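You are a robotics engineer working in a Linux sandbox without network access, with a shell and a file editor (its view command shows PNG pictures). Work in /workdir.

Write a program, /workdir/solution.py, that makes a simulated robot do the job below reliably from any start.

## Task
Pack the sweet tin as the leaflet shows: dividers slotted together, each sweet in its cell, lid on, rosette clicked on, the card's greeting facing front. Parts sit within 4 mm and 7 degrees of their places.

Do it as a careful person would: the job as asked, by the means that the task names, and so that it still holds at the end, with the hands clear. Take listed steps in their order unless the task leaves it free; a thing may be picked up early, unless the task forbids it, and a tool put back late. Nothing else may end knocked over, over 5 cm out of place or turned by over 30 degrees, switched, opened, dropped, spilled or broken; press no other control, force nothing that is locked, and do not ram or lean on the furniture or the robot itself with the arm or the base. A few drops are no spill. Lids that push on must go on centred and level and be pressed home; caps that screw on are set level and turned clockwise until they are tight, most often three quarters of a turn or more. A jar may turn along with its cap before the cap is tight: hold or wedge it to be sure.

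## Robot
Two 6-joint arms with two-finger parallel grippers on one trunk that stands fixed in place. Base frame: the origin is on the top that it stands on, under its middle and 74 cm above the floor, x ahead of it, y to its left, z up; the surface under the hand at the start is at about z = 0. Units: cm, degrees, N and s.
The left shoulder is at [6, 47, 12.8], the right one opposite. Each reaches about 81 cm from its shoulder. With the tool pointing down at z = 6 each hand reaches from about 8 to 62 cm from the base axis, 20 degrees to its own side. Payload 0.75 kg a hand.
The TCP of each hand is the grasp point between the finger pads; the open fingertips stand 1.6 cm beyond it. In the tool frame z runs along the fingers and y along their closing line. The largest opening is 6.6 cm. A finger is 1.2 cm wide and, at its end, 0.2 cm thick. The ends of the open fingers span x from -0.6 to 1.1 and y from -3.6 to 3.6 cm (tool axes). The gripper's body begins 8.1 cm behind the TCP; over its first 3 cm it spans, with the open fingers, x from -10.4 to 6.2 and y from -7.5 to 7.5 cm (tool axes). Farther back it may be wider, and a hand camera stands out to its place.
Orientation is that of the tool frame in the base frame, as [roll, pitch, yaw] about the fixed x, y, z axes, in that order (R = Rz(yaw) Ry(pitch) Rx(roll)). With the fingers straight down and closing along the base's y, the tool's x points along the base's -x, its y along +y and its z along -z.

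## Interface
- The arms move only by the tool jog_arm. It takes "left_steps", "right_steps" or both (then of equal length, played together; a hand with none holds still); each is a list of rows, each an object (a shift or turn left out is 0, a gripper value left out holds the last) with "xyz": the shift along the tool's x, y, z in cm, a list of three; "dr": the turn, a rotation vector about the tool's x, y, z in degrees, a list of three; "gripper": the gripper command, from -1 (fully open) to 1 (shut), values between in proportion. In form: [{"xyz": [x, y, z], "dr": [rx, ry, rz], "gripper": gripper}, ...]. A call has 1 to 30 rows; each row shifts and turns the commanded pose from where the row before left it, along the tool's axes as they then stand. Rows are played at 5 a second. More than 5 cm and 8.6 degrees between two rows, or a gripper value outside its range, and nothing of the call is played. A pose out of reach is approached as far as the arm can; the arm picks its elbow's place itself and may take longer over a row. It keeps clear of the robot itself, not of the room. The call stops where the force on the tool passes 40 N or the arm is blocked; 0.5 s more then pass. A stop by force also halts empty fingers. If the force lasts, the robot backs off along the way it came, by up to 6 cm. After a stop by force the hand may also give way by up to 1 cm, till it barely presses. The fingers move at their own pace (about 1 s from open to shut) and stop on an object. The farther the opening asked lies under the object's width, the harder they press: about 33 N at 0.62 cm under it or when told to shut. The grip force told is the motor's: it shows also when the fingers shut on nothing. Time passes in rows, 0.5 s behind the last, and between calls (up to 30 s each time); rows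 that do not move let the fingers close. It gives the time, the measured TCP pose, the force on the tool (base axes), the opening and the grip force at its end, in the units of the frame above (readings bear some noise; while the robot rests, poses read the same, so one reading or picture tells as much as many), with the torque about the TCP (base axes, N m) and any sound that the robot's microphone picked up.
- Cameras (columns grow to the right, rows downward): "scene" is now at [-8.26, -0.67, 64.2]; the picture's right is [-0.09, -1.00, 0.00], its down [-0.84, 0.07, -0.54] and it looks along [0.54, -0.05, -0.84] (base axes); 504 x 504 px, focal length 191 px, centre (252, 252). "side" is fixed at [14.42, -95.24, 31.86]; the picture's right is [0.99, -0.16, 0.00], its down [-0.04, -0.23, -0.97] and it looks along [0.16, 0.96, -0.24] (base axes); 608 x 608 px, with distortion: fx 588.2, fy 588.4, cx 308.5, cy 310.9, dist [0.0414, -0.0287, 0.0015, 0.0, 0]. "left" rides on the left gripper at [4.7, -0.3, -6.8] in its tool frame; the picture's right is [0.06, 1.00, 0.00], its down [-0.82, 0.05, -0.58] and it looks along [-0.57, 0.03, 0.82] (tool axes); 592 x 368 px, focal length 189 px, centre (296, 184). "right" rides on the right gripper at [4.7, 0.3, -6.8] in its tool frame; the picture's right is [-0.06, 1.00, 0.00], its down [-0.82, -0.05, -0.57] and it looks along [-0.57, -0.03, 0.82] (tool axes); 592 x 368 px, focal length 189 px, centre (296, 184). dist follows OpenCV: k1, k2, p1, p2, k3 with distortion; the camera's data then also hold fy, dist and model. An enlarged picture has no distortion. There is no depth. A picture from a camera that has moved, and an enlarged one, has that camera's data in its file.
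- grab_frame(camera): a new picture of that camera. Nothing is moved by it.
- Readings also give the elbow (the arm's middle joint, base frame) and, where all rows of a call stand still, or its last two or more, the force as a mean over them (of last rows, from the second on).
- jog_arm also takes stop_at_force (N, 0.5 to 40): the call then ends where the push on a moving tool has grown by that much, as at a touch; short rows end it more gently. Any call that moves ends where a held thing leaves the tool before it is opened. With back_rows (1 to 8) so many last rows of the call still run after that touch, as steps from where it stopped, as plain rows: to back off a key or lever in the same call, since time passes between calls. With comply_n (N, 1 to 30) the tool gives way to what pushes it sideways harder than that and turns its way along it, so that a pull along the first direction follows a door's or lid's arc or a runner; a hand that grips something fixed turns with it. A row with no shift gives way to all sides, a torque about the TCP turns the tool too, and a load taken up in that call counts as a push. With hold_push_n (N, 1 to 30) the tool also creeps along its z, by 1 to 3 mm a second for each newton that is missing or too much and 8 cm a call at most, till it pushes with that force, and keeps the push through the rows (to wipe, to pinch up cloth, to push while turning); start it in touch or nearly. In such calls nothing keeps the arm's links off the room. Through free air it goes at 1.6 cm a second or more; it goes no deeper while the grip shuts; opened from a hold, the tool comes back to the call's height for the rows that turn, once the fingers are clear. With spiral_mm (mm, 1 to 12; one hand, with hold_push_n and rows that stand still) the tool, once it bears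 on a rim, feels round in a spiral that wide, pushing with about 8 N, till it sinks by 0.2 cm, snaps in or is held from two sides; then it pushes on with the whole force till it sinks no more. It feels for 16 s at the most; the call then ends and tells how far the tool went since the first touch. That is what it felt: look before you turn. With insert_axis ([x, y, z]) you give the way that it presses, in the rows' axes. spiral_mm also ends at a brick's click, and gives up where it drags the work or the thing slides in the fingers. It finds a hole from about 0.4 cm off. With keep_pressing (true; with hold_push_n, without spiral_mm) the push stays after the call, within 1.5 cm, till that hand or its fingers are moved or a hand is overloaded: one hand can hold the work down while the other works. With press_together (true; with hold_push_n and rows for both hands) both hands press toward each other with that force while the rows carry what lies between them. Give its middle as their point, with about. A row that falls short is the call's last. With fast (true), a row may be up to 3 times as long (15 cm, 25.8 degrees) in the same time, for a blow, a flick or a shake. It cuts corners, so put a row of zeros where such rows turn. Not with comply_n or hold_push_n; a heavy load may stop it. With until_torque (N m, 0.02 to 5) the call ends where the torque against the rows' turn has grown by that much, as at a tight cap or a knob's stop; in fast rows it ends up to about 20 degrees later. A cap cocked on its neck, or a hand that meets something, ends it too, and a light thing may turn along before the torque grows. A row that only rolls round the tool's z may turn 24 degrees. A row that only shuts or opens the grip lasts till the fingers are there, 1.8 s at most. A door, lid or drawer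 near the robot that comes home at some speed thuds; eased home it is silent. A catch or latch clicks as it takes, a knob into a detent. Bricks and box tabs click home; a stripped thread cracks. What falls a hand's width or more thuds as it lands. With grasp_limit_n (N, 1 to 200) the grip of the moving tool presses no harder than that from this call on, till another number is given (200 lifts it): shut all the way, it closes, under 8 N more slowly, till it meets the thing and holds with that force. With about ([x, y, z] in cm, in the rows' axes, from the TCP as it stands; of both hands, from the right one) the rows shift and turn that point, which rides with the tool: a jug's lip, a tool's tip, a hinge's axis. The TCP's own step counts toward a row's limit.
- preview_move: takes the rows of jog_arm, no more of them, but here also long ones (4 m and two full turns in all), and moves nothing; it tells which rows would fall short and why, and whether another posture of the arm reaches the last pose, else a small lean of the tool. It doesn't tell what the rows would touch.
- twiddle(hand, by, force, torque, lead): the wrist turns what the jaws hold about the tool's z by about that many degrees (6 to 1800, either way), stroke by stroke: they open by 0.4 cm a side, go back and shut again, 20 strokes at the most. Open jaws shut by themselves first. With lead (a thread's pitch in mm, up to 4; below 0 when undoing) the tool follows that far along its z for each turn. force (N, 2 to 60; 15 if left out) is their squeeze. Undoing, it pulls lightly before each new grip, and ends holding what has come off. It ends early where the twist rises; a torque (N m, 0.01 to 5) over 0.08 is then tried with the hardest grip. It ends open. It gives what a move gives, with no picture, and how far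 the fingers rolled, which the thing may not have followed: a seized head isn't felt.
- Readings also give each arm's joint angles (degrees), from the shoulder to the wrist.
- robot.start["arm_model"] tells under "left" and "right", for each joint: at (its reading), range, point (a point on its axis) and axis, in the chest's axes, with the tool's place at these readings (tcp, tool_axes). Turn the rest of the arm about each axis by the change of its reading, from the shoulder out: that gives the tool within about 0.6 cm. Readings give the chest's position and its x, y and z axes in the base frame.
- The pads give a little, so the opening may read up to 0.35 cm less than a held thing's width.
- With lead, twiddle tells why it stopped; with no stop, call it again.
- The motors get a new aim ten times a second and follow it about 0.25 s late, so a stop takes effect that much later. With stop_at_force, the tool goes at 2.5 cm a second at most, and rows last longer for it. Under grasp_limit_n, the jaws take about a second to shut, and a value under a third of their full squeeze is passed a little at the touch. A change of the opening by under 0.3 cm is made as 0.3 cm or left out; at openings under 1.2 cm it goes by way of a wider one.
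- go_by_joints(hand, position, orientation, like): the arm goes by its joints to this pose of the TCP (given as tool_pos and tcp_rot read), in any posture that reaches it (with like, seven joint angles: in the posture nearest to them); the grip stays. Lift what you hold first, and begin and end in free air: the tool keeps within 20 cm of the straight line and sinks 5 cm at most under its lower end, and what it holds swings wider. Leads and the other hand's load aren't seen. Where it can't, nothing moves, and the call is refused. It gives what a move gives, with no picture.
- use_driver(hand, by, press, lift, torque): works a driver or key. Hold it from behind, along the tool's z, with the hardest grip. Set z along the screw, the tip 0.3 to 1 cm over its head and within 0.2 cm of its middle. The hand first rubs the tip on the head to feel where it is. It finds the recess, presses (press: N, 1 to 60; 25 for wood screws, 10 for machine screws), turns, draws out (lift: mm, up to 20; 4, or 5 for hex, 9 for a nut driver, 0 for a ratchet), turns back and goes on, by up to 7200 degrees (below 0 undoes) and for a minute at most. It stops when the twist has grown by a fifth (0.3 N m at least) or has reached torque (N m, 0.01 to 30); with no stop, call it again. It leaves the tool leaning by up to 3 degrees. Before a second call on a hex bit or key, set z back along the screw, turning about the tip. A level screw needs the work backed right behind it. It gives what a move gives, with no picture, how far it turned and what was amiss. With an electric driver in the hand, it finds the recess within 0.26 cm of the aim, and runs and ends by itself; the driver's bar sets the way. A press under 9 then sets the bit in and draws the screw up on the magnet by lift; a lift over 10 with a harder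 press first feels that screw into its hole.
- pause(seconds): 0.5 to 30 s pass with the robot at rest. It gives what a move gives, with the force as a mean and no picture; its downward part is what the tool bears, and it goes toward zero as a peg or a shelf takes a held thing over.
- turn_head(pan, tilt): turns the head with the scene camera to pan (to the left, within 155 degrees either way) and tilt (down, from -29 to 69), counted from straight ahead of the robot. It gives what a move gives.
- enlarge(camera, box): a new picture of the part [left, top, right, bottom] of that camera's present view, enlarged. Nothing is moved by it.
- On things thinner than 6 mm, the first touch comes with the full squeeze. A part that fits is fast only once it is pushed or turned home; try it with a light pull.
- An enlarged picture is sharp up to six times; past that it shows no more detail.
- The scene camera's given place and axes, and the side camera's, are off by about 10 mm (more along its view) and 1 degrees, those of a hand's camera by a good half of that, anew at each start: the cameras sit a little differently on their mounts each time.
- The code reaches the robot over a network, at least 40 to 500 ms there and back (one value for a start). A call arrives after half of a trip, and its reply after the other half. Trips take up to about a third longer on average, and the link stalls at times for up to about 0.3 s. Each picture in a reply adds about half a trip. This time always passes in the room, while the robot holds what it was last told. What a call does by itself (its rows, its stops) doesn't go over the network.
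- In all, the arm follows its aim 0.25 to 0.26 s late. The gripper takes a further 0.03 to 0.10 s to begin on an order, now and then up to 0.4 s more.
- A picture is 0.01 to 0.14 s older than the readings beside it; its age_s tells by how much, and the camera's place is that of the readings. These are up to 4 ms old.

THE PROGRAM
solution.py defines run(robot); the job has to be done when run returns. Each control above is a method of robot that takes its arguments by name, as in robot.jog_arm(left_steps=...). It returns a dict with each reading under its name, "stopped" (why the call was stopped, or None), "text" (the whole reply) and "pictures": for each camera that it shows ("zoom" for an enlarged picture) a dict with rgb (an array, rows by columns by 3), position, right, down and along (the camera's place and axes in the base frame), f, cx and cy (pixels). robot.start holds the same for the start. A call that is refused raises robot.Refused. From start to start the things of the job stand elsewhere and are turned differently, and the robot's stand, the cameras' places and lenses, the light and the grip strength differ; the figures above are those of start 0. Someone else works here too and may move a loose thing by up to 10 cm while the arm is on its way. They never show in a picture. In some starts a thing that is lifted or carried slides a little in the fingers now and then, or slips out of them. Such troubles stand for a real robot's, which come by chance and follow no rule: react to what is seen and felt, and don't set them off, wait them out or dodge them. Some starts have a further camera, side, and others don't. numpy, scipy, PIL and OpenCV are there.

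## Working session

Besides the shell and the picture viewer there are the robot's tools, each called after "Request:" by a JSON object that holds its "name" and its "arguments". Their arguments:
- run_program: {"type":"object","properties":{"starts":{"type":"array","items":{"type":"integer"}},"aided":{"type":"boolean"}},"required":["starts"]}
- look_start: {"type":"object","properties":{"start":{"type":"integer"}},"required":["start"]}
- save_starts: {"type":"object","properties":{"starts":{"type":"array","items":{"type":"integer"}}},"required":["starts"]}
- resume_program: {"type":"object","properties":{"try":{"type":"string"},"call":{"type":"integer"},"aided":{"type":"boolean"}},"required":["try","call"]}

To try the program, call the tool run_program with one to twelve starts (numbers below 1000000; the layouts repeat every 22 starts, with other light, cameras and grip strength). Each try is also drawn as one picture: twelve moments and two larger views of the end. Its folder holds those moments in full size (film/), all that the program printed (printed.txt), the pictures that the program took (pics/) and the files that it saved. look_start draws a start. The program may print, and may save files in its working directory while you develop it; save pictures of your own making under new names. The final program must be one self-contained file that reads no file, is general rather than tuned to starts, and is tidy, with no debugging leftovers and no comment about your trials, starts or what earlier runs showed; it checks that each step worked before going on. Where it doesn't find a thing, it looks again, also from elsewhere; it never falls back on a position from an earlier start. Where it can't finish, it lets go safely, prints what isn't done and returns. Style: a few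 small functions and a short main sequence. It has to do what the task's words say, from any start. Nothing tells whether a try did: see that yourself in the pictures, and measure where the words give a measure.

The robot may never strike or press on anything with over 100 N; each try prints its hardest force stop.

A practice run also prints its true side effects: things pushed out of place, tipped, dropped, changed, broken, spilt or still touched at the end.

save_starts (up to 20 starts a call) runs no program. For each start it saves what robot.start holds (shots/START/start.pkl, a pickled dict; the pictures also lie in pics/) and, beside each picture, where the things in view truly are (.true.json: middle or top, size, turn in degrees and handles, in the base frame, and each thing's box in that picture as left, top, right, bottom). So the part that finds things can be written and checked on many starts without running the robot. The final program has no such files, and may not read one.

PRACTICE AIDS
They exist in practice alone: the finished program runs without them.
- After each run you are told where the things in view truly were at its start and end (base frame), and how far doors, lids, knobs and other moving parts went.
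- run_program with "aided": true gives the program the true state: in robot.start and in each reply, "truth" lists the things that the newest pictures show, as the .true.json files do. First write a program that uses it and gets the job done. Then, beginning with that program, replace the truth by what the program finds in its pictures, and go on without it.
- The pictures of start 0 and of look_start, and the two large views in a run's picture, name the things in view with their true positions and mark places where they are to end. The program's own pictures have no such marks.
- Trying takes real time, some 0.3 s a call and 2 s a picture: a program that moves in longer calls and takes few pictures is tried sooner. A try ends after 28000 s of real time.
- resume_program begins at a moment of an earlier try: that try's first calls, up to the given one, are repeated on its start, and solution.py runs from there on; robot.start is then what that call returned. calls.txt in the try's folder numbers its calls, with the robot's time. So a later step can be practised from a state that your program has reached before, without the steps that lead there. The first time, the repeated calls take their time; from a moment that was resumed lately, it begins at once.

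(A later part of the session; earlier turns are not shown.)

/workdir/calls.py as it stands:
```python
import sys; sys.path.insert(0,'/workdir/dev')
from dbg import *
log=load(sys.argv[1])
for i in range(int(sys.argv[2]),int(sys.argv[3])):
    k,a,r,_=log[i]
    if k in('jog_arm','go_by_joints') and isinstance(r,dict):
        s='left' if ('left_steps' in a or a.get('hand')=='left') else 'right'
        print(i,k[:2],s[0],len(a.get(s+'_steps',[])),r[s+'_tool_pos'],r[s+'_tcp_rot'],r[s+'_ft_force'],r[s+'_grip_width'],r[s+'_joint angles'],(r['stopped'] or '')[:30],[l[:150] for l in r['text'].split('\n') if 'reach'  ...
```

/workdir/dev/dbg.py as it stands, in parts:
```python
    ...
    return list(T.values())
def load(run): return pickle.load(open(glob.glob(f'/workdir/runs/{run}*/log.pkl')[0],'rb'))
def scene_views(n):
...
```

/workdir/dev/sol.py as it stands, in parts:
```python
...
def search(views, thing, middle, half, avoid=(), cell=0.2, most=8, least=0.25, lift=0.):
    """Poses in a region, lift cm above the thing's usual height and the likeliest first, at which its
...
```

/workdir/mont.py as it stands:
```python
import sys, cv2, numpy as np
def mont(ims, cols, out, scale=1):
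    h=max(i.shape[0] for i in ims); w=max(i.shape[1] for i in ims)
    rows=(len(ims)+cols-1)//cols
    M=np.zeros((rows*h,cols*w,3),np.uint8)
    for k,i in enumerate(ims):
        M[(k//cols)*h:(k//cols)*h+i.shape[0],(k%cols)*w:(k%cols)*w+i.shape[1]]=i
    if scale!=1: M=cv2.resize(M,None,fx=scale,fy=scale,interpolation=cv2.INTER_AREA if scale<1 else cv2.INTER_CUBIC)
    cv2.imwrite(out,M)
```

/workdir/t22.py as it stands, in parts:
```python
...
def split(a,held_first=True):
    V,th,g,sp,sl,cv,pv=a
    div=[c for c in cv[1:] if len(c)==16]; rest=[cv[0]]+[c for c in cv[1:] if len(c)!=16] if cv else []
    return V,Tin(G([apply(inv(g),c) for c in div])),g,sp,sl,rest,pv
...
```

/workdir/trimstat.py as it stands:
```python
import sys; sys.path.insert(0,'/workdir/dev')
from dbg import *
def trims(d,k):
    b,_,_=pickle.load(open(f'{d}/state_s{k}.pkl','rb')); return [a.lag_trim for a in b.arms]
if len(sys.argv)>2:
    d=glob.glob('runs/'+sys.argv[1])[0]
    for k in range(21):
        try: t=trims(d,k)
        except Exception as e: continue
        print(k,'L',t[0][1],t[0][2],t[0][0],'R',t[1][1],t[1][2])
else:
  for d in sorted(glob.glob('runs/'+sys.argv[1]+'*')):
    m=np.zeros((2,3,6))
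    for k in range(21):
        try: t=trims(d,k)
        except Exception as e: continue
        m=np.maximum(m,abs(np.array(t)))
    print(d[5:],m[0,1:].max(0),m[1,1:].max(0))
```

```bash
cd /workdir && python - <<'E'
import glob,re,numpy as np
R=[]
for f in sorted(glob.glob('runs/0[2-4]*/printed.txt')):
    p=None;first=True
    for l in open(f):
        if l.startswith('plan'):
            m=re.match(r'plan (.*?) (left|right) \S+ \[(.*?)\] \[(.*?)\] \[(.*?)\]',l)
            p=m and (m[1],np.array(m[5].split(),float)); first=True
        if l.startswith('stage 0') and p and first and ('divider' in p[0] or p[0] in('lid','card')):
            first=False
            m=re.search(r'miss \[(.*?)\] held \[(.*?)\]',l)
            if m: R.append((f[5:-12],p[0],np.array(m[1].split(),float),np.array(m[2].split(),float),p[1]))
for name in ('long divider','short divider','lid','card'):
    S=[r for r in R if r[1]==name]; print(name,len(S))
    for r in sorted(S,key=lambda r:-np.linalg.norm(r[2][3:5]))[:6]: print('  ',r[0],r[2],r[3],r[4])
E
cat src/e_cameras.py
```

```text
long divider 115
   034_start0 [ 0.26 -0.25  0.24 -1.03 -1.64 -0.37] [ 6.36 -0.   -2.85 -0.   -1.3  -0.09] [ 0. -0.  0.]
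   040_start91 [-0.15 -0.07  0.42 -1.53  0.04  0.31] [ 6.18  0.04 -2.98  0.04 -0.14  0.42] [ 0. -0.  0.]
   040_start71 [-0.65  1.2   0.47  0.92  1.05  2.06] [ 6.24  0.02 -2.99  0.    0.75  0.31] [ 0. -0.  0.]
   047_start112 [ 0.08 -0.02  1.47  0.01  1.28  0.13] [ 6.12  0.03 -3.26  0.07  1.37  0.17] [ 0. -0.  0.]
   035_start25 [ 0.01 -0.07  0.43 -1.26 -0.07 -0.15] [ 6.32  0.03 -2.96 -0.29 -0.21  0.02] [ 0. -0.  0.]
   037_start47 [-0.17  0.08  0.05  1.21  0.24 -0.2 ] [ 6.23  0.03 -2.86  0.1  -0.05 -0.07] [ 0. -0.  0.]
short divider 173
   041_start89 [-0.33 -0.14  1.49  0.23  2.19  0.63] [ 3.37 -0.01 -3.12  0.22  1.99  0.19] [ 0. -0.  0.]
   047_start109 [-0.24  0.07  1.58  0.91  1.62  0.07] [ 3.5  -0.02 -3.21  0.17  1.31  0.01] [ 0. -0.  0.]
   034_start3 [-0.05  0.27  0.1  -1.61 -0.04 -0.37] [ 2.82 -0.06 -3.56 -0.08 10.34 -0.22] [  0. -10.   0.]
   037_start46 [-0.14  0.18 -0.13  0.29  1.56  0.24] [ 3.120e+00 -0.000e+00 -3.990e+00 -1.000e-02  1.134e+01 -0.000e+00] [  0. -10.   0.]
   048_start119 [-0.16 -0.16  1.14  0.47  1.45 -0.42] [ 3.54 -0.03 -2.81 -0.01  1.19 -0.36] [ 0. -0.  0.]
   048_start119 [ 0.05 -0.23  1.08 -0.18  1.45 -0.13] [ 3.45 -0.03 -2.91 -0.01  1.52 -0.36] [ 0. -0.  0.]
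lid 52
   045_start105 [-0.11  0.1   1.08  1.96  0.67 -0.84] [-3.3000e-01 -2.0000e-02 -3.2100e+00  2.0300e+00 -2.1800e+00 -1.3568e+02] [  -0.   -0. -135.]
   041_start97 [-0.33 -0.18  1.7  -0.28  1.45  0.16] [-2.1000e-01 -3.0000e-02 -3.1700e+00 -3.3000e-01 -3.5000e-01 -1.3492e+02] [  -0.   -0. -135.]
   046_start97 [-0.11  0.08  1.42  0.79  1.21 -1.02] [-3.0000e-01 -4.0000e-02 -3.3400e+00  1.9000e+00 -5.7000e-01 -1.3635e+02] [  -0.   -0. -135.]
   047_start114 [ 0.34  0.56  1.3  -0.82 -1.08 -0.18] [  -0.44   -0.14   -3.23   -0.82    0.51 -135.04] [  -0.   -0. -135.]
   049_start118 [-0.   -0.03  1.14 -0.54 -1.15 -0.63] [-3.0000e-01  5.0000e-02 -3.0900e+00 -3.9000e-01  4.2000e-01 -1.3565e+02] [  -0.   -0. -135.]
   047_start107 [ 0.01  0.09  1.4  -0.75 -1.02 -0.02] [-4.1000e-01  1.0000e-02 -3.1600e+00 -5.9000e-01  7.1000e-01 -1.3474e+02] [  -0.   -0. -135.]
card 38
   048_start121 [ 0.05  0.19  1.52  1.29  0.27 -0.03] [ 4.5000e-01 -4.0000e-02 -4.7000e+00  2.6000e-01 -4.5000e-01 -1.7996e+02] [  -0.   -0. -180.]
   033_start1 [ 0.16  0.07  0.11  0.35 -1.04 -0.46] [ 2.8000e-01 -2.0000e-02 -4.6000e+00  2.4500e+00 -2.0000e-02  1.7956e+02] [  -0.   -0. -180.]
   047_start107 [ 0.19  0.02  1.36  0.95 -0.14 -0.01] [ 6.6000e-01 -4.0000e-02 -4.7900e+00 -2.6000e-01  6.1000e-01  1.7986e+02] [  -0.   -0. -180.]
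   039_start70 [0.12 0.27 0.4  0.41 0.84 0.07] [ 5.2000e-01 -4.0000e-02 -4.6700e+00  5.1000e-01 -5.0000e-02 -1.7969e+02] [  -0.   -0. -180.]
   049_start122 [ 0.04  0.08  1.72  0.46  0.73 -0.45] [ 6.300e-01 -3.000e-02 -4.800e+00 -4.700e-01  4.000e-01  1.797e+02] [  -0.   -0. -180.]
   040_start84 [ 0.12  0.04  0.71  0.65  0.47 -0.24] [ 5.4000e-01 -3.0000e-02 -4.7000e+00 -1.3000e-01  7.2000e-01  1.7981e+02] [  -0.   -0. -180.]


# ---------------------------------------------------------------- cameras and their calibration

class Camera:
    """The head's camera or, with arm, that hand's."""

    def __init__(self, robot, arm=None):
        self.robot, self.arm, self.name = robot, arm, arm.side if arm else 'scene'
        self.levelling, self.gains, self.samples, self.wide = np.eye(4), np.ones(3), [], None

    def view(self, picture):
        if self.arm is None:
            return View(picture, self.levelling @ read_place(picture), self.gains)
        view = View(picture, self.arm.tool @ self.arm.mount, self.gains)
        view.robot_row = view.pixels(apply(self.arm.tool, box([1.2], [-3.5, 3.5], [1.7])))[:, 1].min()
        return view

    def look(self):
        self.wide = self.view(self.robot.grab_frame(camera=self.name)['pictures'][self.name])
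        return self.wide

    def balance(self, view, tin):
        """Sets the colour gains by the cream floor of the empty tin, as this picture and earlier ones show it."""
        floor = apply(tin, box(np.arange(-8, 8, 0.5), np.arange(-5, 5, 0.5), [TIN.floor]))
        rgb = view.colours(view.pixels(floor[None]))[0] / view.gains
        rgb = rgb[(rgb.min(1) > 90) & (rgb.max(1) < 248)]
        self.samples += [gains for gains in [1.01, 1, 0.895] * rgb[:, 1:2] / rgb if abs(gains - 1).max() < 0.15]
        if len(self.samples) > 30:
            self.gains = np.median(self.samples, 0)

    def zoom(self, points):
        """An enlarged picture that takes in these points, as they lay in the last wide one."""
        pixels, size = self.wide.pixels(points), self.wide.size
        low, high = np.clip(pixels.min(0), 0, size), np.clip(pixels.max(0), 0, size)
        span = np.round(size * np.clip(((high - low) / size).max(), 1 / 6, 0.9))
        corner = np.clip(np.round((low + high - span) / 2), 0, size - span)
        reply = self.robot.enlarge(camera=self.name, box=np.r_[corner, corner + span].astype(int).tolist())
        return self.view(reply['pictures']['zoom'])

    def study(self, thing, T):
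        """A wide picture, and enlarged ones of the thing's fine parts."""
        return [self.look()] + [self.zoom(apply(T, detail)) for detail in thing.details]

    def zoom_on(self, thing, T, margin=2.):
        corners = np.vstack(thing.parts(np.zeros(3)))
        return self.zoom(apply(T, box(*np.c_[corners.min(0) - margin, corners.max(0) + margin])))


def best_fit(views, thing, guess, spread, slack=1., covers=(), pivot=(0, 0, 0), enough=0.85, also=()):
    """A fit from the guess or, if that is not good enough, the best from poses round it as well."""
    shifts, fits = 0.5 * slack * np.eye(3)[np.array(spread[:3]) > 0.12], []
    for shift in [np.zeros(3), *shifts, *-shifts, *also]:
        fits.append(Fit(views, thing, guess @ pose(*shift), spread, slack, covers, pivot))
        if fits[-1].quality > enough and fits[-1].seen > 40:
            break
    return max(fits, key=lambda fit: fit.quality * min(fit.seen, 40) + (fit is fits[0]))


def on_table(T):
    return pose(T[0, 3], T[1, 3], rz=heading(T))


def fit_mount(arm, view):
    """How the camera sits on the hand, going by the outline of the fingers; None if that is not clear."""
    fit = best_fit([view], Fingers(arm.opening), view.place @ inv(MOUNTS[arm.side]), (0.5, 0.5, 0.5, 0.12, 0.12, 0.12), 1.1)
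    return twist(inv(fit.pose) @ view.place @ inv(MOUNTS[arm.side])) if fit.quality > 0.85 else None


def fit_joint_offsets(arm, mount, tin, sightings):
    """Sets the arm's base and joint offsets so that it sees the tin where it is, from every posture."""

    def misses(x):
        arm.base = pose(*arm.shoulder) @ pose(x[0], x[1], x[2], rz=x[3]) @ pose(*-arm.shoulder)
        arm.offsets, arm.mount = np.r_[0, x[4:9]], pose(*x[9:]) @ pose(*mount) @ MOUNTS[arm.side]
        return np.concatenate([twist(inv(tin) @ arm.true_pose(q) @ arm.mount @ seen) / np.hypot(doubt, floor)
                               for q, seen, doubt in sightings])

    floor = np.array([0.05, 0.05, 0.05, 0.15, 0.15, 0.15])
    spread = np.array([1.5, 1.5, 0.15, 2, 1.5, 1.5, 3, 2, 2, 0.04, 0.04, 0.04, 0.15, 0.15, 0.15])
    x = least_squares(misses, np.zeros(15), spread, 1e3)[0]
    return misses(least_squares(misses, x, spread, 4.)[0])
```

```bash
cd /workdir && sed -n 112,120p runs/049_start124/calls.txt | cut -c1-200; cat > dev/exp.py <<'E'
from dbg import *
def main(robot):
    log=load('049_start124'); rows=log[117][1]['left_steps']
    print(robot.start['left_tool_pos'])
    for a,b in ((0,12),(12,17),(17,21),(21,30)):
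        r=robot.jog_arm(left_steps=rows[a:b]); print(b,r['left_tool_pos'],r['stopped'],r['left_grip_width'])
        robot.grab_frame(camera='left'); robot.enlarge(camera='scene',box=[130,150,330,350])
E
```

```text
112 190.1 s enlarge
113 190.6 s enlarge
114 192.4 s jog_arm
115 194.9 s jog_arm
116 197.2 s jog_arm
117 203.6 s jog_arm
118 205.0 s jog_arm
119 206.5 s jog_arm
120 207.6 s go_by_joints
```

Request:
{"name": "resume_program", "arguments": {"try": "049_start124", "call": 116}}

```text
start 124: the program ran to its end; ended at 211 s after 12 calls; force stops 0; side effects: none; picture: runs/050_start124/film.png
truly, at the start (base frame, cm): sweet tin middle [40.5, 0.9, 2.3], turned -96.0 degrees; long divider middle [47.8, 30.5, 1.6], turned -90.0 degrees; long divider middle [51.3, 30.5, 1.6], turned -90.0 degrees; short divider middle [25.3, -23.0, 1.6], turned -90.0 degrees; short divider middle [28.7, -23.0, 1.6], turned -90.0 degrees; short divider middle [32.1, -23.0, 1.6], turned -90.0 degrees; carrot barfi middle [26.8, 41.0, 2.1], turned -90.0 degrees; pista peda middle [16.4, 28.0, 1.7], turned 22.0 degrees; coconut laddoo middle [26.8, 20.0, 2.1], turned 98.0 degrees; carrot barfi middle [33.8, 41.0, 2.1], turned -168.0 degrees; besan laddoo middle [26.8, 34.0, 2.1], turned -43.0 degrees; carrot barfi middle [40.8, 41.0, 2.1], turned 51.0 degrees; besan laddoo middle [33.1, 28.6, 2.1], turned 72.0 degrees; pista peda middle [12.8, 36.1, 1.7], turned 122.0 degrees; coconut laddoo middle [33.8, 20.0, 2.1], turned 4.0 degrees; besan laddoo middle [40.8, 34.0, 2.1], turned 98.0 degrees
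truly, at the end (base frame, cm): sweet tin middle [16.7, -1.5, 2.3], turned -87.0 degrees; long divider middle [27.5, 0.7, 0.1], turned -85.0 degrees; long divider middle [51.3, 30.5, 1.6], turned -90.0 degrees; short divider middle [25.3, -23.0, 1.6], turned -90.0 degrees; short divider middle [28.7, -23.0, 1.6], turned -90.0 degrees; short divider middle [32.1, -23.0, 1.6], turned -90.0 degrees; carrot barfi middle [26.8, 41.0, 2.1], turned -90.0 degrees; pista peda middle [16.4, 28.0, 1.7], turned 22.0 degrees; coconut laddoo middle [26.8, 20.0, 2.1], turned 98.0 degrees; carrot barfi middle [33.8, 41.0, 2.1], turned -168.0 degrees; besan laddoo middle [26.8, 34.0, 2.1], turned -43.0 degrees; carrot barfi middle [40.8, 41.0, 2.1], turned 51.0 degrees; besan laddoo middle [33.1, 28.6, 2.1], turned 72.0 degrees; pista peda middle [12.8, 36.1, 1.7], turned 122.0 degrees; coconut laddoo middle [33.8, 20.0, 2.1], turned 4.0 degrees; besan laddoo middle [40.8, 34.0, 2.1], turned 98.0 degrees
[47.83, 36.58, 9.72]
12 [41.08, 19.98, 9.32] None 0.09
17 [34.05, 12.52, 9.21] None 0.09
21 [28.71, 8.21, 9.18] None 0.09
30 [22.13, 4.66, 9.18] stopped in row 9 (left hand): the held thing left the tool; the commanded pose is now the measured one 0.0
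```

```bash
cd /workdir && python - <<'E'
import glob,cv2
from mont import mont
F=sorted(f for f in glob.glob('runs/050_start124/pics/*.png') if '/000_' not in f); print(F)
mont([cv2.resize(cv2.imread(f),(592,420)) for f in F[:6]],2,'v/a.png')
E
```

```text
['runs/050_start124/pics/144_left.png', 'runs/050_start124/pics/145_zoom.png', 'runs/050_start124/pics/147_left.png', 'runs/050_start124/pics/148_zoom.png', 'runs/050_start124/pics/151_left.png', 'runs/050_start124/pics/152_zoom.png', 'runs/050_start124/pics/154_left.png', 'runs/050_start124/pics/155_zoom.png']
```

View /workdir/v/a.png

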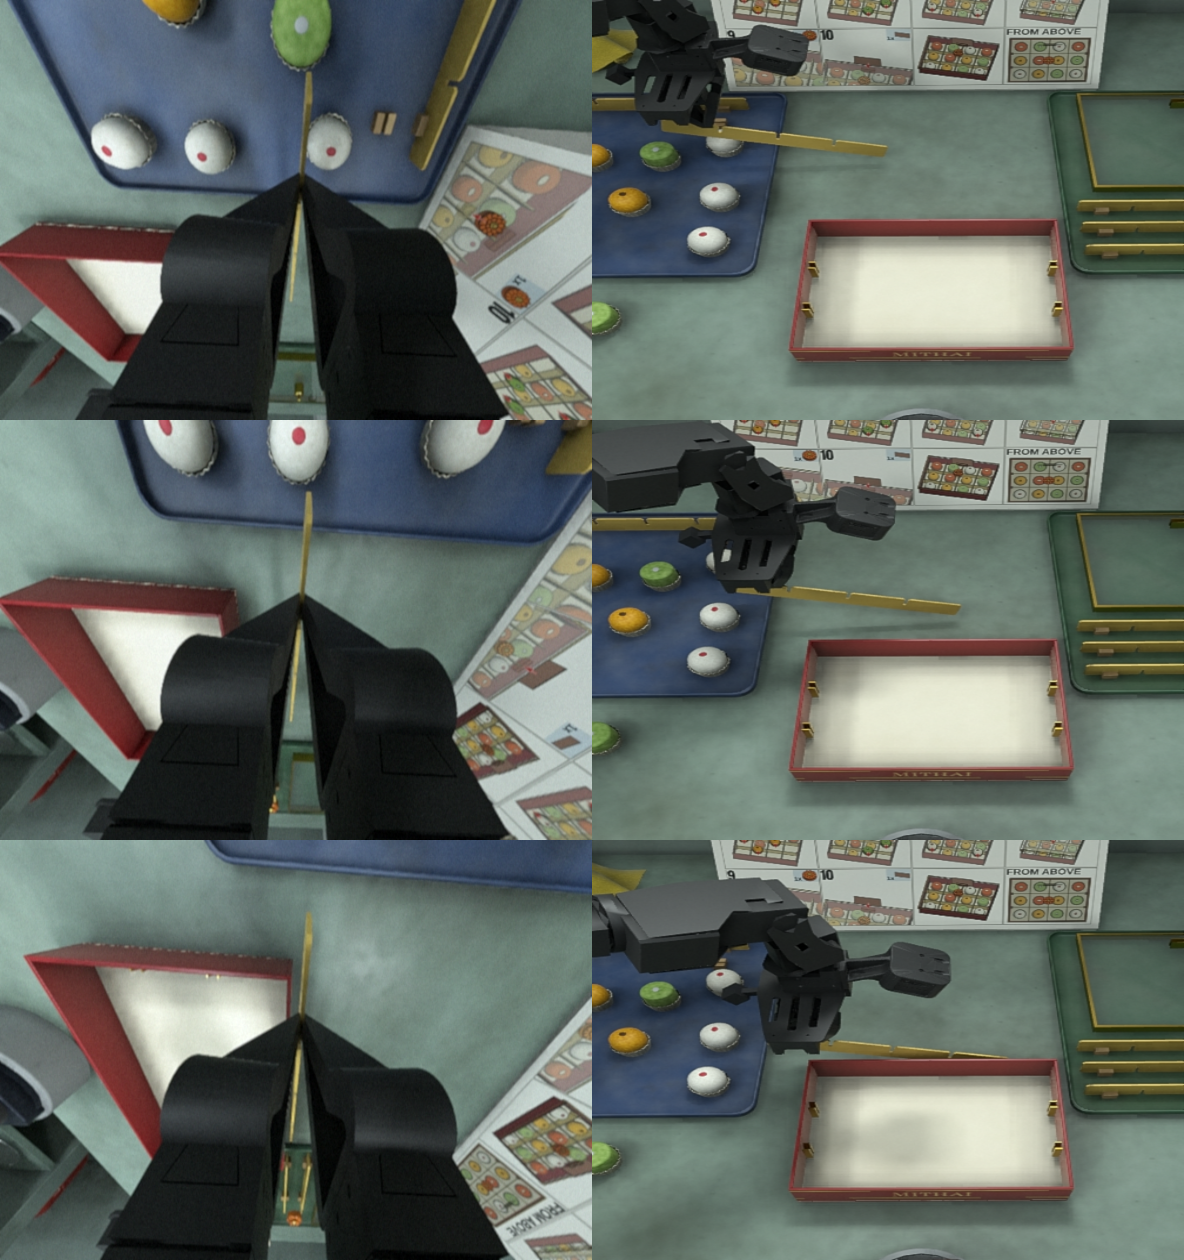

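```bash
cd /workdir && cat > dev/exp.py <<'E'
from dbg import *
def main(robot):
    log=load('049_start124')
    print(robot.start['left_tool_pos'])
    for k in (115,116):
        robot.enlarge(camera='scene',box=[130,170,230,270])
        r=robot.jog_arm(**log[k][1]); print(r['left_tool_pos'],r['stopped'],r['left_grip_width'],r['left_finger_force'])
    robot.enlarge(camera='scene',box=[130,170,230,270])
    robot.grab_frame(camera='left')
    robot.enlarge(camera='left',box=[200,150,400,274])
    robot.enlarge(camera='left',box=[200,244,400,368])
E
```

```text
(no output)
```

Request:
{"name": "resume_program", "arguments": {"try": "049_start124", "call": 114}}

```text
start 124: the program ran to its end; ended at 200 s after 8 calls; force stops 0; side effects: sw long0 is still touched; picture: runs/051_start124/film.png
truly, at the start (base frame, cm): sweet tin middle [40.5, 0.9, 2.3], turned -96.0 degrees; long divider middle [47.8, 30.5, 1.6], turned -90.0 degrees; long divider middle [51.3, 30.5, 1.6], turned -90.0 degrees; short divider middle [25.3, -23.0, 1.6], turned -90.0 degrees; short divider middle [28.7, -23.0, 1.6], turned -90.0 degrees; short divider middle [32.1, -23.0, 1.6], turned -90.0 degrees; carrot barfi middle [26.8, 41.0, 2.1], turned -90.0 degrees; pista peda middle [16.4, 28.0, 1.7], turned 22.0 degrees; coconut laddoo middle [26.8, 20.0, 2.1], turned 98.0 degrees; carrot barfi middle [33.8, 41.0, 2.1], turned -168.0 degrees; besan laddoo middle [26.8, 34.0, 2.1], turned -43.0 degrees; carrot barfi middle [40.8, 41.0, 2.1], turned 51.0 degrees; besan laddoo middle [33.1, 28.6, 2.1], turned 72.0 degrees; pista peda middle [12.8, 36.1, 1.7], turned 122.0 degrees; coconut laddoo middle [33.8, 20.0, 2.1], turned 4.0 degrees; besan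 laddoo middle [40.8, 34.0, 2.1], turned 98.0 degrees
truly, at the end (base frame, cm): sweet tin middle [19.8, -0.8, 2.3], turned -90.0 degrees; long divider middle [47.9, 30.9, 5.4], turned -90.0 degrees; long divider middle [51.3, 30.5, 1.6], turned -90.0 degrees; short divider middle [25.3, -23.0, 1.6], turned -90.0 degrees; short divider middle [28.7, -23.0, 1.6], turned -90.0 degrees; short divider middle [32.1, -23.0, 1.6], turned -90.0 degrees; carrot barfi middle [26.8, 41.0, 2.1], turned -90.0 degrees; pista peda middle [16.4, 28.0, 1.7], turned 22.0 degrees; coconut laddoo middle [26.8, 20.0, 2.1], turned 98.0 degrees; carrot barfi middle [33.8, 41.0, 2.1], turned -168.0 degrees; besan laddoo middle [26.8, 34.0, 2.1], turned -43.0 degrees; carrot barfi middle [40.8, 41.0, 2.1], turned 51.0 degrees; besan laddoo middle [33.1, 28.6, 2.1], turned 72.0 degrees; pista peda middle [12.8, 36.1, 1.7], turned 122.0 degrees; coconut laddoo middle [33.8, 20.0, 2.1], turned 4.0 degrees; besan laddoo middle [40.8, 34.0, 2.1], turned 98.0 degrees
[47.83, 36.6, 3.44]
[47.85, 36.6, 5.57] None 0.09 33.2
[47.75, 36.6, 9.62] None 0.06 33.4
```

```bash
cd /workdir && python - <<'E'
import glob,cv2
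from mont import mont
F=sorted(f for f in glob.glob('runs/051_start124/pics/*.png') if '/000_' not in f); print(F)
mont([cv2.resize(cv2.imread(f),(480,420)) for f in F[:6]],3,'v/a.png')
E
```

```text
['runs/051_start124/pics/140_zoom.png', 'runs/051_start124/pics/143_zoom.png', 'runs/051_start124/pics/145_zoom.png', 'runs/051_start124/pics/146_left.png', 'runs/051_start124/pics/147_zoom.png', 'runs/051_start124/pics/148_zoom.png']
```

View /workdir/v/a.png

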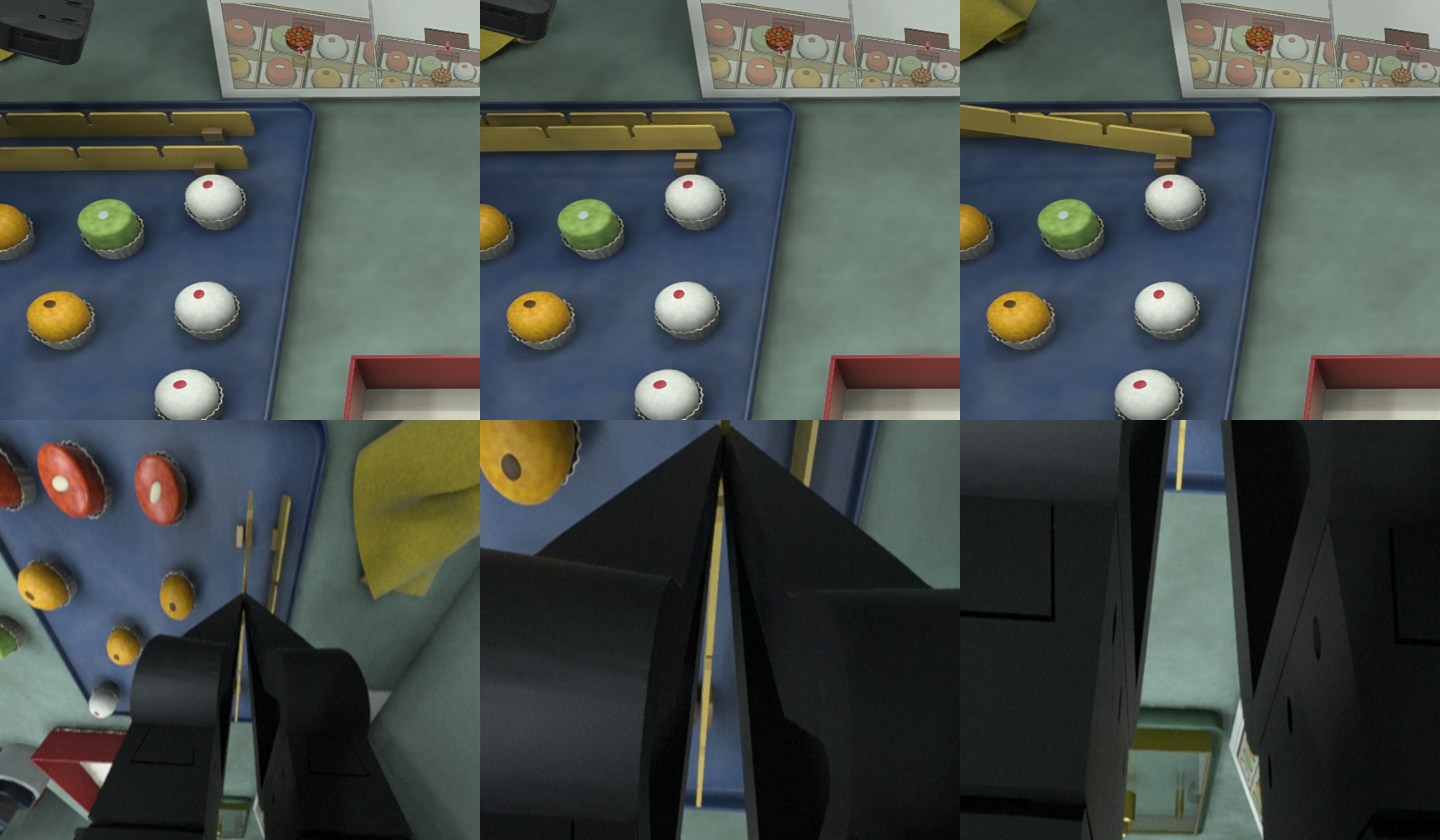

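```bash
cd /workdir && cp dev/exp_full.py dev/exp.py; python trimstat.py 049; awk '/^STATE s7 /,/^STATE s8 /' runs/049_start118/printed.txt | grep -v '^  #' | cut -c1-130 | head -32; a=$(grep '^STATE s7 ' runs/049_start118/printed.txt | cut -d' ' -f4);  python calls.py 049_start118 $((a+36)) $((a+100)) | cut -c1-150
```

```text
049_start118 [0.2  0.69 0.82 0.35 0.64 0.31] [0.16 0.45 0.39 0.31 0.34 0.35]
049_start122 [0.6  0.41 0.5  0.28 0.42 0.6 ] [0.13 0.31 0.4  0.38 0.32 0.28]
049_start123 [0.34 0.35 0.35 0.39 0.42 0.5 ] [0.14 0.49 0.74 0.3  0.38 0.26]
049_start124 [0.22 0.8  0.25 0.15 0.21 0.14] [0. 0. 0. 0. 0. 0.]
049_start125 [0.26 0.88 1.1  0.23 0.8  0.32] [0.19 0.61 0.41 0.21 0.42 0.38]
049_start126 [0.3  0.46 0.8  0.42 0.45 0.34] [0.19 0.72 0.36 0.22 0.22 0.36]
049_start127 [0.22 0.37 0.4  0.44 0.52 0.38] [0.13 0.54 0.51 0.35 0.61 0.27]
049_start128 [0.18 0.21 0.49 0.23 0.26 0.41] [0.3  0.75 0.29 0.4  0.27 0.32]
STATE s7 call 558 time 731.2
plan carrot barfi left 5.44 [ 11.37  35.63   0.28   0.    -0.   -60.  ] [ 20.07   2.8    0.6    0.     0.   -44.  ] [ 0. -0.  0.]
TROUBLE the carrot barfi is not between the fingers
tin [ 20.1   -0.05   0.     0.     0.   -89.29] berth [ 20.   0.   0.   0.   0. -90.]
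plan carrot barfi left 5.6 [ 11.42  35.75   0.34   0.     0.   -60.  ] [ 20.07   2.7    0.6    0.     0.   -44.29] [ 0. 10.  0.]
took carrot barfi 3.39 [ 0.28 -0.11 -0.59  0.05 -0.79  0.24]
stage 0 miss [ 0.22 -0.12  2.61 -0.43 -1.55 -0.4 ] held [ 0.31 -0.   -4.19  0.08 -9.21  0.23]
stage 0 miss [-0.11  0.02  0.56 -0.03 -0.29  0.21] held [ 0.31 -0.   -4.19  0.08 -9.21  0.23]
stage 0 miss [-0.15  0.11  0.64  0.13 -0.09 -0.08] held [ 0.32 -0.   -4.2   0.08 -9.21  0.23]
stage 0 miss [-0.04  0.11  0.73 -0.06 -0.24 -0.23] held [ 0.31  0.   -4.19  0.08 -9.21  0.23]
stage 0 miss [-0.1   0.05  0.81 -0.05 -0.11  0.01] held [ 0.31 -0.   -4.19  0.08 -9.21  0.23]
stage 0 miss [-0.1  -0.02  0.75 -0.24 -0.04 -0.04] held [ 0.32 -0.   -4.2   0.08 -9.21  0.23]
stage 0 miss [-0.11  0.05  0.72 -0.04 -0.05 -0.02] held [ 0.31 -0.   -4.19  0.08 -9.21  0.23]
stage 0 miss [-0.07  0.09  0.71  0.05 -0.15 -0.16] held [ 0.31  0.   -4.19  0.08 -9.21  0.23]
stage 0 miss [-0.08  0.04  0.77 -0.1  -0.15 -0.07] held [ 0.31 -0.   -4.2   0.08 -9.21  0.23]
stage 0 miss [-0.22  0.09  0.71  0.17  0.17 -0.08] held [ 0.32 -0.   -4.2   0.08 -9.21  0.23]
stage 0 miss [-0.03  0.08  0.77 -0.19 -0.24 -0.08] held [ 0.32 -0.   -4.2   0.08 -9.21  0.23]
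stage 0 miss [-0.05  0.    0.75 -0.11 -0.05 -0.  ] held [ 0.31 -0.   -4.2   0.08 -9.21  0.23]
TROUBLE the carrot barfi does not line up
TROUBLE something is in the way of the left hand
tin [ 20.21  -0.05   0.     0.     0.   -89.14] berth [ 20.   0.   0.   0.   0. -90.]
stage 0 miss [ 0.08 -0.01  1.56 -0.09 -0.75 -0.13] held [ 0.32 -0.   -4.21  0.08 -9.21  0.23]
stage 0 miss [-0.02 -0.01 -0.07  0.13  0.11 -0.15] held [ 0.31 -0.   -4.2   0.08 -9.21  0.23]
stage 1 miss [ 0.   -0.05  0.04  0.3  -0.1   0.09] held [ 0.33 -0.   -4.18  0.08 -9.21  0.23]
down [-0.18 -0.11  0.43 -0.1  -0.02  0.16] [-1.2, 3.8, -0.5]
inspect carrot barfi 0.99 [0.96 0.97] [-0.07 -0.02 -0.15  0.   -0.   -0.  ]
STATE s8 call 747 time 978.3
595 jo l 11 [12.29, 33.8, 9.34] [178.7, -5.8, 121.3] [0.3, -0.7, -1.6] 4.97 [65.4, -31.7, 0.0, 145.8, -0.7, 71.9, 6.8]  []
598 jo l 8 [12.25, 33.92, 6.39] [178.7, -5.9, 120.8] [-0.6, 1.8, -2.1] 4.97 [65.3, -28.1, 0.0, 150.0, -0.7, 64.2, 6.4]  []
599 jo l 5 [12.19, 33.91, 6.23] [178.8, -6.3, 120.9] [0.0, -2.0, -2.2] 4.97 [65.4, -27.6, 0.0, 150.0, -0.6, 64.1, 6.5]  []
600 jo l 5 [12.19, 34.06, 6.03] [178.6, -6.6, 120.9] [3.1, -3.2, -3.6] 4.97 [65.4, -27.3, 0.0, 150.3, -0.8, 63.8, 6.5]  []
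601 jo l 5 [12.17, 34.2, 5.98] [178.8, -6.8, 121.0] [0.5, -2.2, -4.3] 4.97 [64.9, -27.4, 0.0, 150.5, -0.5, 63.9, 6.1]  []
602 jo l 5 [12.14, 34.23, 5.97] [178.7, -6.9, 121.1] [0.7, -0.3, -4.2] 4.97 [65.2, -27.4, 0.0, 150.5, -0.6, 63.9, 6.4]  []
603 jo l 5 [12.15, 34.34, 5.83] [178.4, -7.1, 121.1] [-0.1, 0.7, -4.3] 4.97 [65.3, -27.1, 0.0, 150.7, -0.9, 63.8, 6.7]  []
606 jo l 11 [12.22, 34.35, 4.01] [178.5, -7.1, 121.0] [0.0, 1.6, -3.8] 4.97 [64.9, -24.0, 0.0, 152.8, -0.9, 58.4, 6.2]  []
607 jo l 5 [12.15, 34.42, 3.94] [178.8, -7.2, 120.7] [1.2, 0.9, -5.2] 4.97 [64.7, -23.9, 0.0, 153.0, -0.6, 58.3, 5.6]  []
608 jo l 5 [12.05, 34.48, 3.93] [178.4, -7.4, 120.8] [1.2, -0.3, -5.8] 4.97 [65.4, -23.9, 0.0, 153.0, -1.0, 58.5, 6.6]  []
609 jo l 5 [12.09, 34.48, 3.93] [178.7, -7.3, 121.0] [1.5, -0.7, -3.8] 4.97 [64.9, -24.1, 0.0, 153.1, -0.7, 58.4, 6.1]  []
610 jo l 5 [12.13, 34.38, 3.93] [178.7, -7.1, 120.9] [1.5, -0.5, -4.1] 4.97 [64.9, -24.1, 0.0, 153.0, -0.7, 58.3, 6.0]  []
611 jo l 5 [12.06, 34.52, 3.85] [178.6, -7.3, 120.8] [0.9, -0.5, -5.7] 4.97 [65.1, -24.0, 0.0, 153.2, -0.8, 58.2, 6.2]  []
614 jo l 2 [12.08, 34.41, 3.97] [178.7, -7.2, 120.8] [0.6, 1.5, -0.1] 3.39 [65.1, -24.2, 0.0, 153.0, -0.7, 58.5, 6.1]  []
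615 jo l 10 [12.3, 34.09, 7.09] [178.9, -5.1, 120.8] [0.6, -0.2, 2.9] 3.39 [64.9, -30.2, 0.0, 149.6, -0.7, 65.8, 5.9]  []
616 jo l 8 [12.49, 33.82, 12.07] [179.0, -2.8, 121.0] [1.2, 0.2, 3.7] 3.39 [64.7, -36.6, 0.0, 142.9, -0.7, 76.6, 5.8]  []
617 jo l 26 [19.77, 0.9, 11.56] [179.6, -5.9, 136.9] [2.3, -8.9, 1.2] 3.39 [72.3, 30.3, 0.0, 67.8, 2.5, 87.3, 28.9]  []
620 jo l 10 [19.92, 1.15, 9.89] [179.1, -6.7, 137.3] [-0.8, 4.7, -4.3] 3.39 [72.1, 31.2, 0.0, 69.7, 2.5, 85.5, 28.9]  []
621 jo l 5 [19.67, 1.06, 9.91] [179.2, -6.8, 137.2] [-1.6, 5.4, -3.6] 3.39 [72.3, 31.3, 0.0, 69.4, 2.7, 85.6, 29.1]  []
622 jo l 5 [19.93, 1.09, 9.82] [179.3, -7.0, 137.5] [-0.5, 3.5, -4.0] 3.39 [71.9, 31.5, 0.0, 69.3, 2.8, 85.7, 29.0]  []
623 jo l 5 [19.66, 1.04, 9.76] [179.2, -7.0, 137.2] [1.4, 0.1, -2.5] 3.39 [72.3, 31.5, 0.0, 69.4, 2.8, 85.7, 29.0]  []
624 jo l 5 [19.69, 1.18, 9.65] [179.2, -7.3, 137.1] [-0.1, -0.3, -2.4] 3.39 [72.2, 31.5, 0.0, 69.7, 2.9, 85.6, 28.8]  []
625 jo l 5 [19.71, 1.2, 9.48] [179.1, -7.2, 137.6] [-1.2, 3.9, -3.0] 3.39 [72.2, 31.5, 0.0, 70.0, 2.8, 85.2, 29.2]  []
628 jo l 6 [19.87, 0.84, 9.91] [179.6, -6.5, 137.5] [2.3, -9.0, 0.8] 3.39 [72.1, 31.5, 0.0, 69.2, 2.8, 85.3, 29.1]  []
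629 jo l 5 [19.75, 1.28, 9.57] [179.0, -7.5, 137.2] [-0.4, 2.9, -3.2] 3.39 [72.1, 31.5, 0.0, 69.9, 2.8, 85.7, 28.8]  []
630 jo l 5 [19.66, 1.3, 9.43] [179.1, -7.5, 137.4] [-0.3, 2.7, -3.5] 3.39 [72.1, 31.4, 0.0, 70.2, 3.0, 85.4, 29.0]  []
631 jo l 5 [19.98, 0.87, 10.08] [179.5, -6.5, 137.3] [1.8, -5.1, -0.9] 3.39 [72.0, 31.4, 0.0, 68.9, 2.8, 85.7, 28.9]  []
632 jo l 5 [19.66, 1.2, 9.69] [179.1, -7.3, 137.2] [-1.9, 3.7, -3.9] 3.39 [72.2, 31.4, 0.0, 69.7, 2.8, 85.7, 29.0]  []
633 jo l 5 [19.76, 1.28, 9.54] [179.0, -7.3, 137.3] [-1.2, 3.3, -4.2] 3.39 [72.1, 31.4, 0.0, 70.0, 2.7, 85.5, 29.0]  []
636 jo l 6 [19.75, 1.26, 9.64] [179.2, -7.4, 137.2] [-1.2, 2.3, -3.1] 3.39 [72.1, 31.4, 0.0, 69.8, 2.9, 85.7, 28.8]  []
637 jo l 5 [19.83, 1.32, 9.52] [178.9, -7.2, 137.3] [-2.4, 4.1, -3.7] 3.39 [72.1, 31.4, 0.0, 70.1, 2.6, 85.4, 28.9]  []
638 jo l 5 [19.76, 1.13, 9.77] [179.4, -7.3, 137.2] [-1.8, 4.6, -3.5] 3.39 [72.0, 31.4, 0.0, 69.6, 3.0, 85.6, 28.8]  []
639 jo l 5 [19.86, 1.12, 9.93] [179.2, -7.0, 137.2] [-1.8, 5.2, -3.5] 3.39 [72.0, 31.4, 0.0, 69.3, 2.7, 85.9, 28.8]  []
640 jo l 5 [19.76, 1.22, 9.75] [179.2, -7.3, 137.5] [-1.2, 3.9, -3.4] 3.39 [72.1, 31.4, 0.0, 69.6, 2.9, 85.8, 29.0]  []
641 jo l 5 [19.82, 1.24, 9.62] [179.1, -7.2, 137.1] [-1.7, 3.8, -3.7] 3.39 [72.1, 31.5, 0.0, 69.8, 2.8, 85.5, 28.7]  []
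644 jo l 6 [19.75, 1.29, 9.73] [179.0, -7.4, 137.1] [-0.6, 3.1, -3.6] 3.39 [72.1, 31.4, 0.0, 69.7, 2.8, 85.9, 28.7]  []
645 jo l 5 [19.77, 1.27, 9.71] [179.0, -7.3, 137.3] [-1.1, 3.7, -4.6] 3.39 [72.1, 31.4, 0.0, 69.7, 2.8, 85.8, 28.9]  []
646 jo l 5 [19.75, 1.19, 9.83] [179.2, -7.3, 137.2] [-0.8, 2.8, -1.8] 3.39 [72.1, 31.4, 0.0, 69.4, 2.9, 86.0, 28.9]  []
647 jo l 5 [19.78, 1.22, 9.7] [179.1, -7.2, 137.2] [-1.3, 3.6, -3.6] 3.39 [72.1, 31.4, 0.0, 69.6, 2.7, 85.7, 28.8]  []
648 jo l 5 [19.74, 1.23, 9.77] [179.2, -7.4, 137.4] [-1.5, 3.8, -4.3] 3.39 [72.1, 31.4, 0.0, 69.6, 2.9, 85.9, 29.0]  []
649 jo l 5 [19.74, 1.22, 9.67] [179.2, -7.3, 137.4] [-1.6, 3.6, -3.8] 3.39 [72.1, 31.4, 0.0, 69.7, 2.9, 85.7, 29.0]  []
652 jo l 6 [19.73, 1.18, 9.62] [179.4, -7.2, 137.3] [-1.8, 5.1, -4.1] 3.39 [72.1, 31.4, 0.0, 69.8, 3.0, 85.4, 28.9]  []
653 jo l 5 [19.76, 1.25, 9.45] [179.1, -7.3, 137.3] [-0.8, 3.0, -2.5] 3.39 [72.1, 31.4, 0.0, 70.2, 2.9, 85.2, 28.9]  []
654 jo l 5 [19.71, 1.2, 9.59] [179.3, -7.3, 137.3] [-1.5, 4.4, -3.7] 3.39 [72.1, 31.4, 0.0, 69.9, 3.0, 85.4, 28.9]  []
655 jo l 5 [19.8, 1.19, 9.74] [179.1, -7.2, 137.2] [-1.2, 4.3, -4.0] 3.39 [72.1, 31.4, 0.0, 69.6, 2.8, 85.7, 28.9]  []
656 jo l 5 [19.72, 1.2, 9.6] [179.3, -7.2, 137.3] [-1.4, 4.0, -4.1] 3.39 [72.1, 31.4, 0.0, 69.8, 3.0, 85.4, 28.9]  []
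657 jo l 5 [19.7, 1.2, 9.63] [179.3, -7.4, 137.3] [-1.9, 2.8, -3.6] 3.39 [72.1, 31.5, 0.0, 69.7, 3.1, 85.6, 28.9]  []
```

```bash
cd /workdir && python - <<'E'
import sys,re,collections; sys.path.insert(0,'/workdir/dev')
from dbg import *
C=collections.defaultdict(list)
for d in sorted(glob.glob('runs/04[789]_*')):
    log=pickle.load(open(d+'/log.pkl','rb'))
    for i,(k,a,r,_) in enumerate(log):
        if isinstance(r,dict) and k in('jog_arm','go_by_joints'):
            for l in r['text'].split('\n'):
                if not l.startswith(('left_','right_','time','chest','head','left joints allow','right joints allow')):
                    C[k[:2]+' '+re.sub(r'-?[0-9.]+','#',l).replace('left','X').replace('right','X')[:200]].append((d[5:],i,l))
for k,v in sorted(C.items(),key=lambda e:-len(e[1])): print(len(v),v[0],'|',v[-1][:2])
E
```

```text
21 ('047_start107', 1071, 'heard: snap') | ('049_start128', 1465)
17 ('047_start107', 754, 'stopped in row 13 (left hand): the held thing left the tool; the commanded pose is now the measured one') | ('049_start128', 1137)
1 ('047_start108', 665, "left hand out of reach, approached as far as the arm can: row 5 (row 5: the arm would meet the robot's body; short by 0.3 cm and 0.0 degrees)") | ('047_start108', 665)
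```

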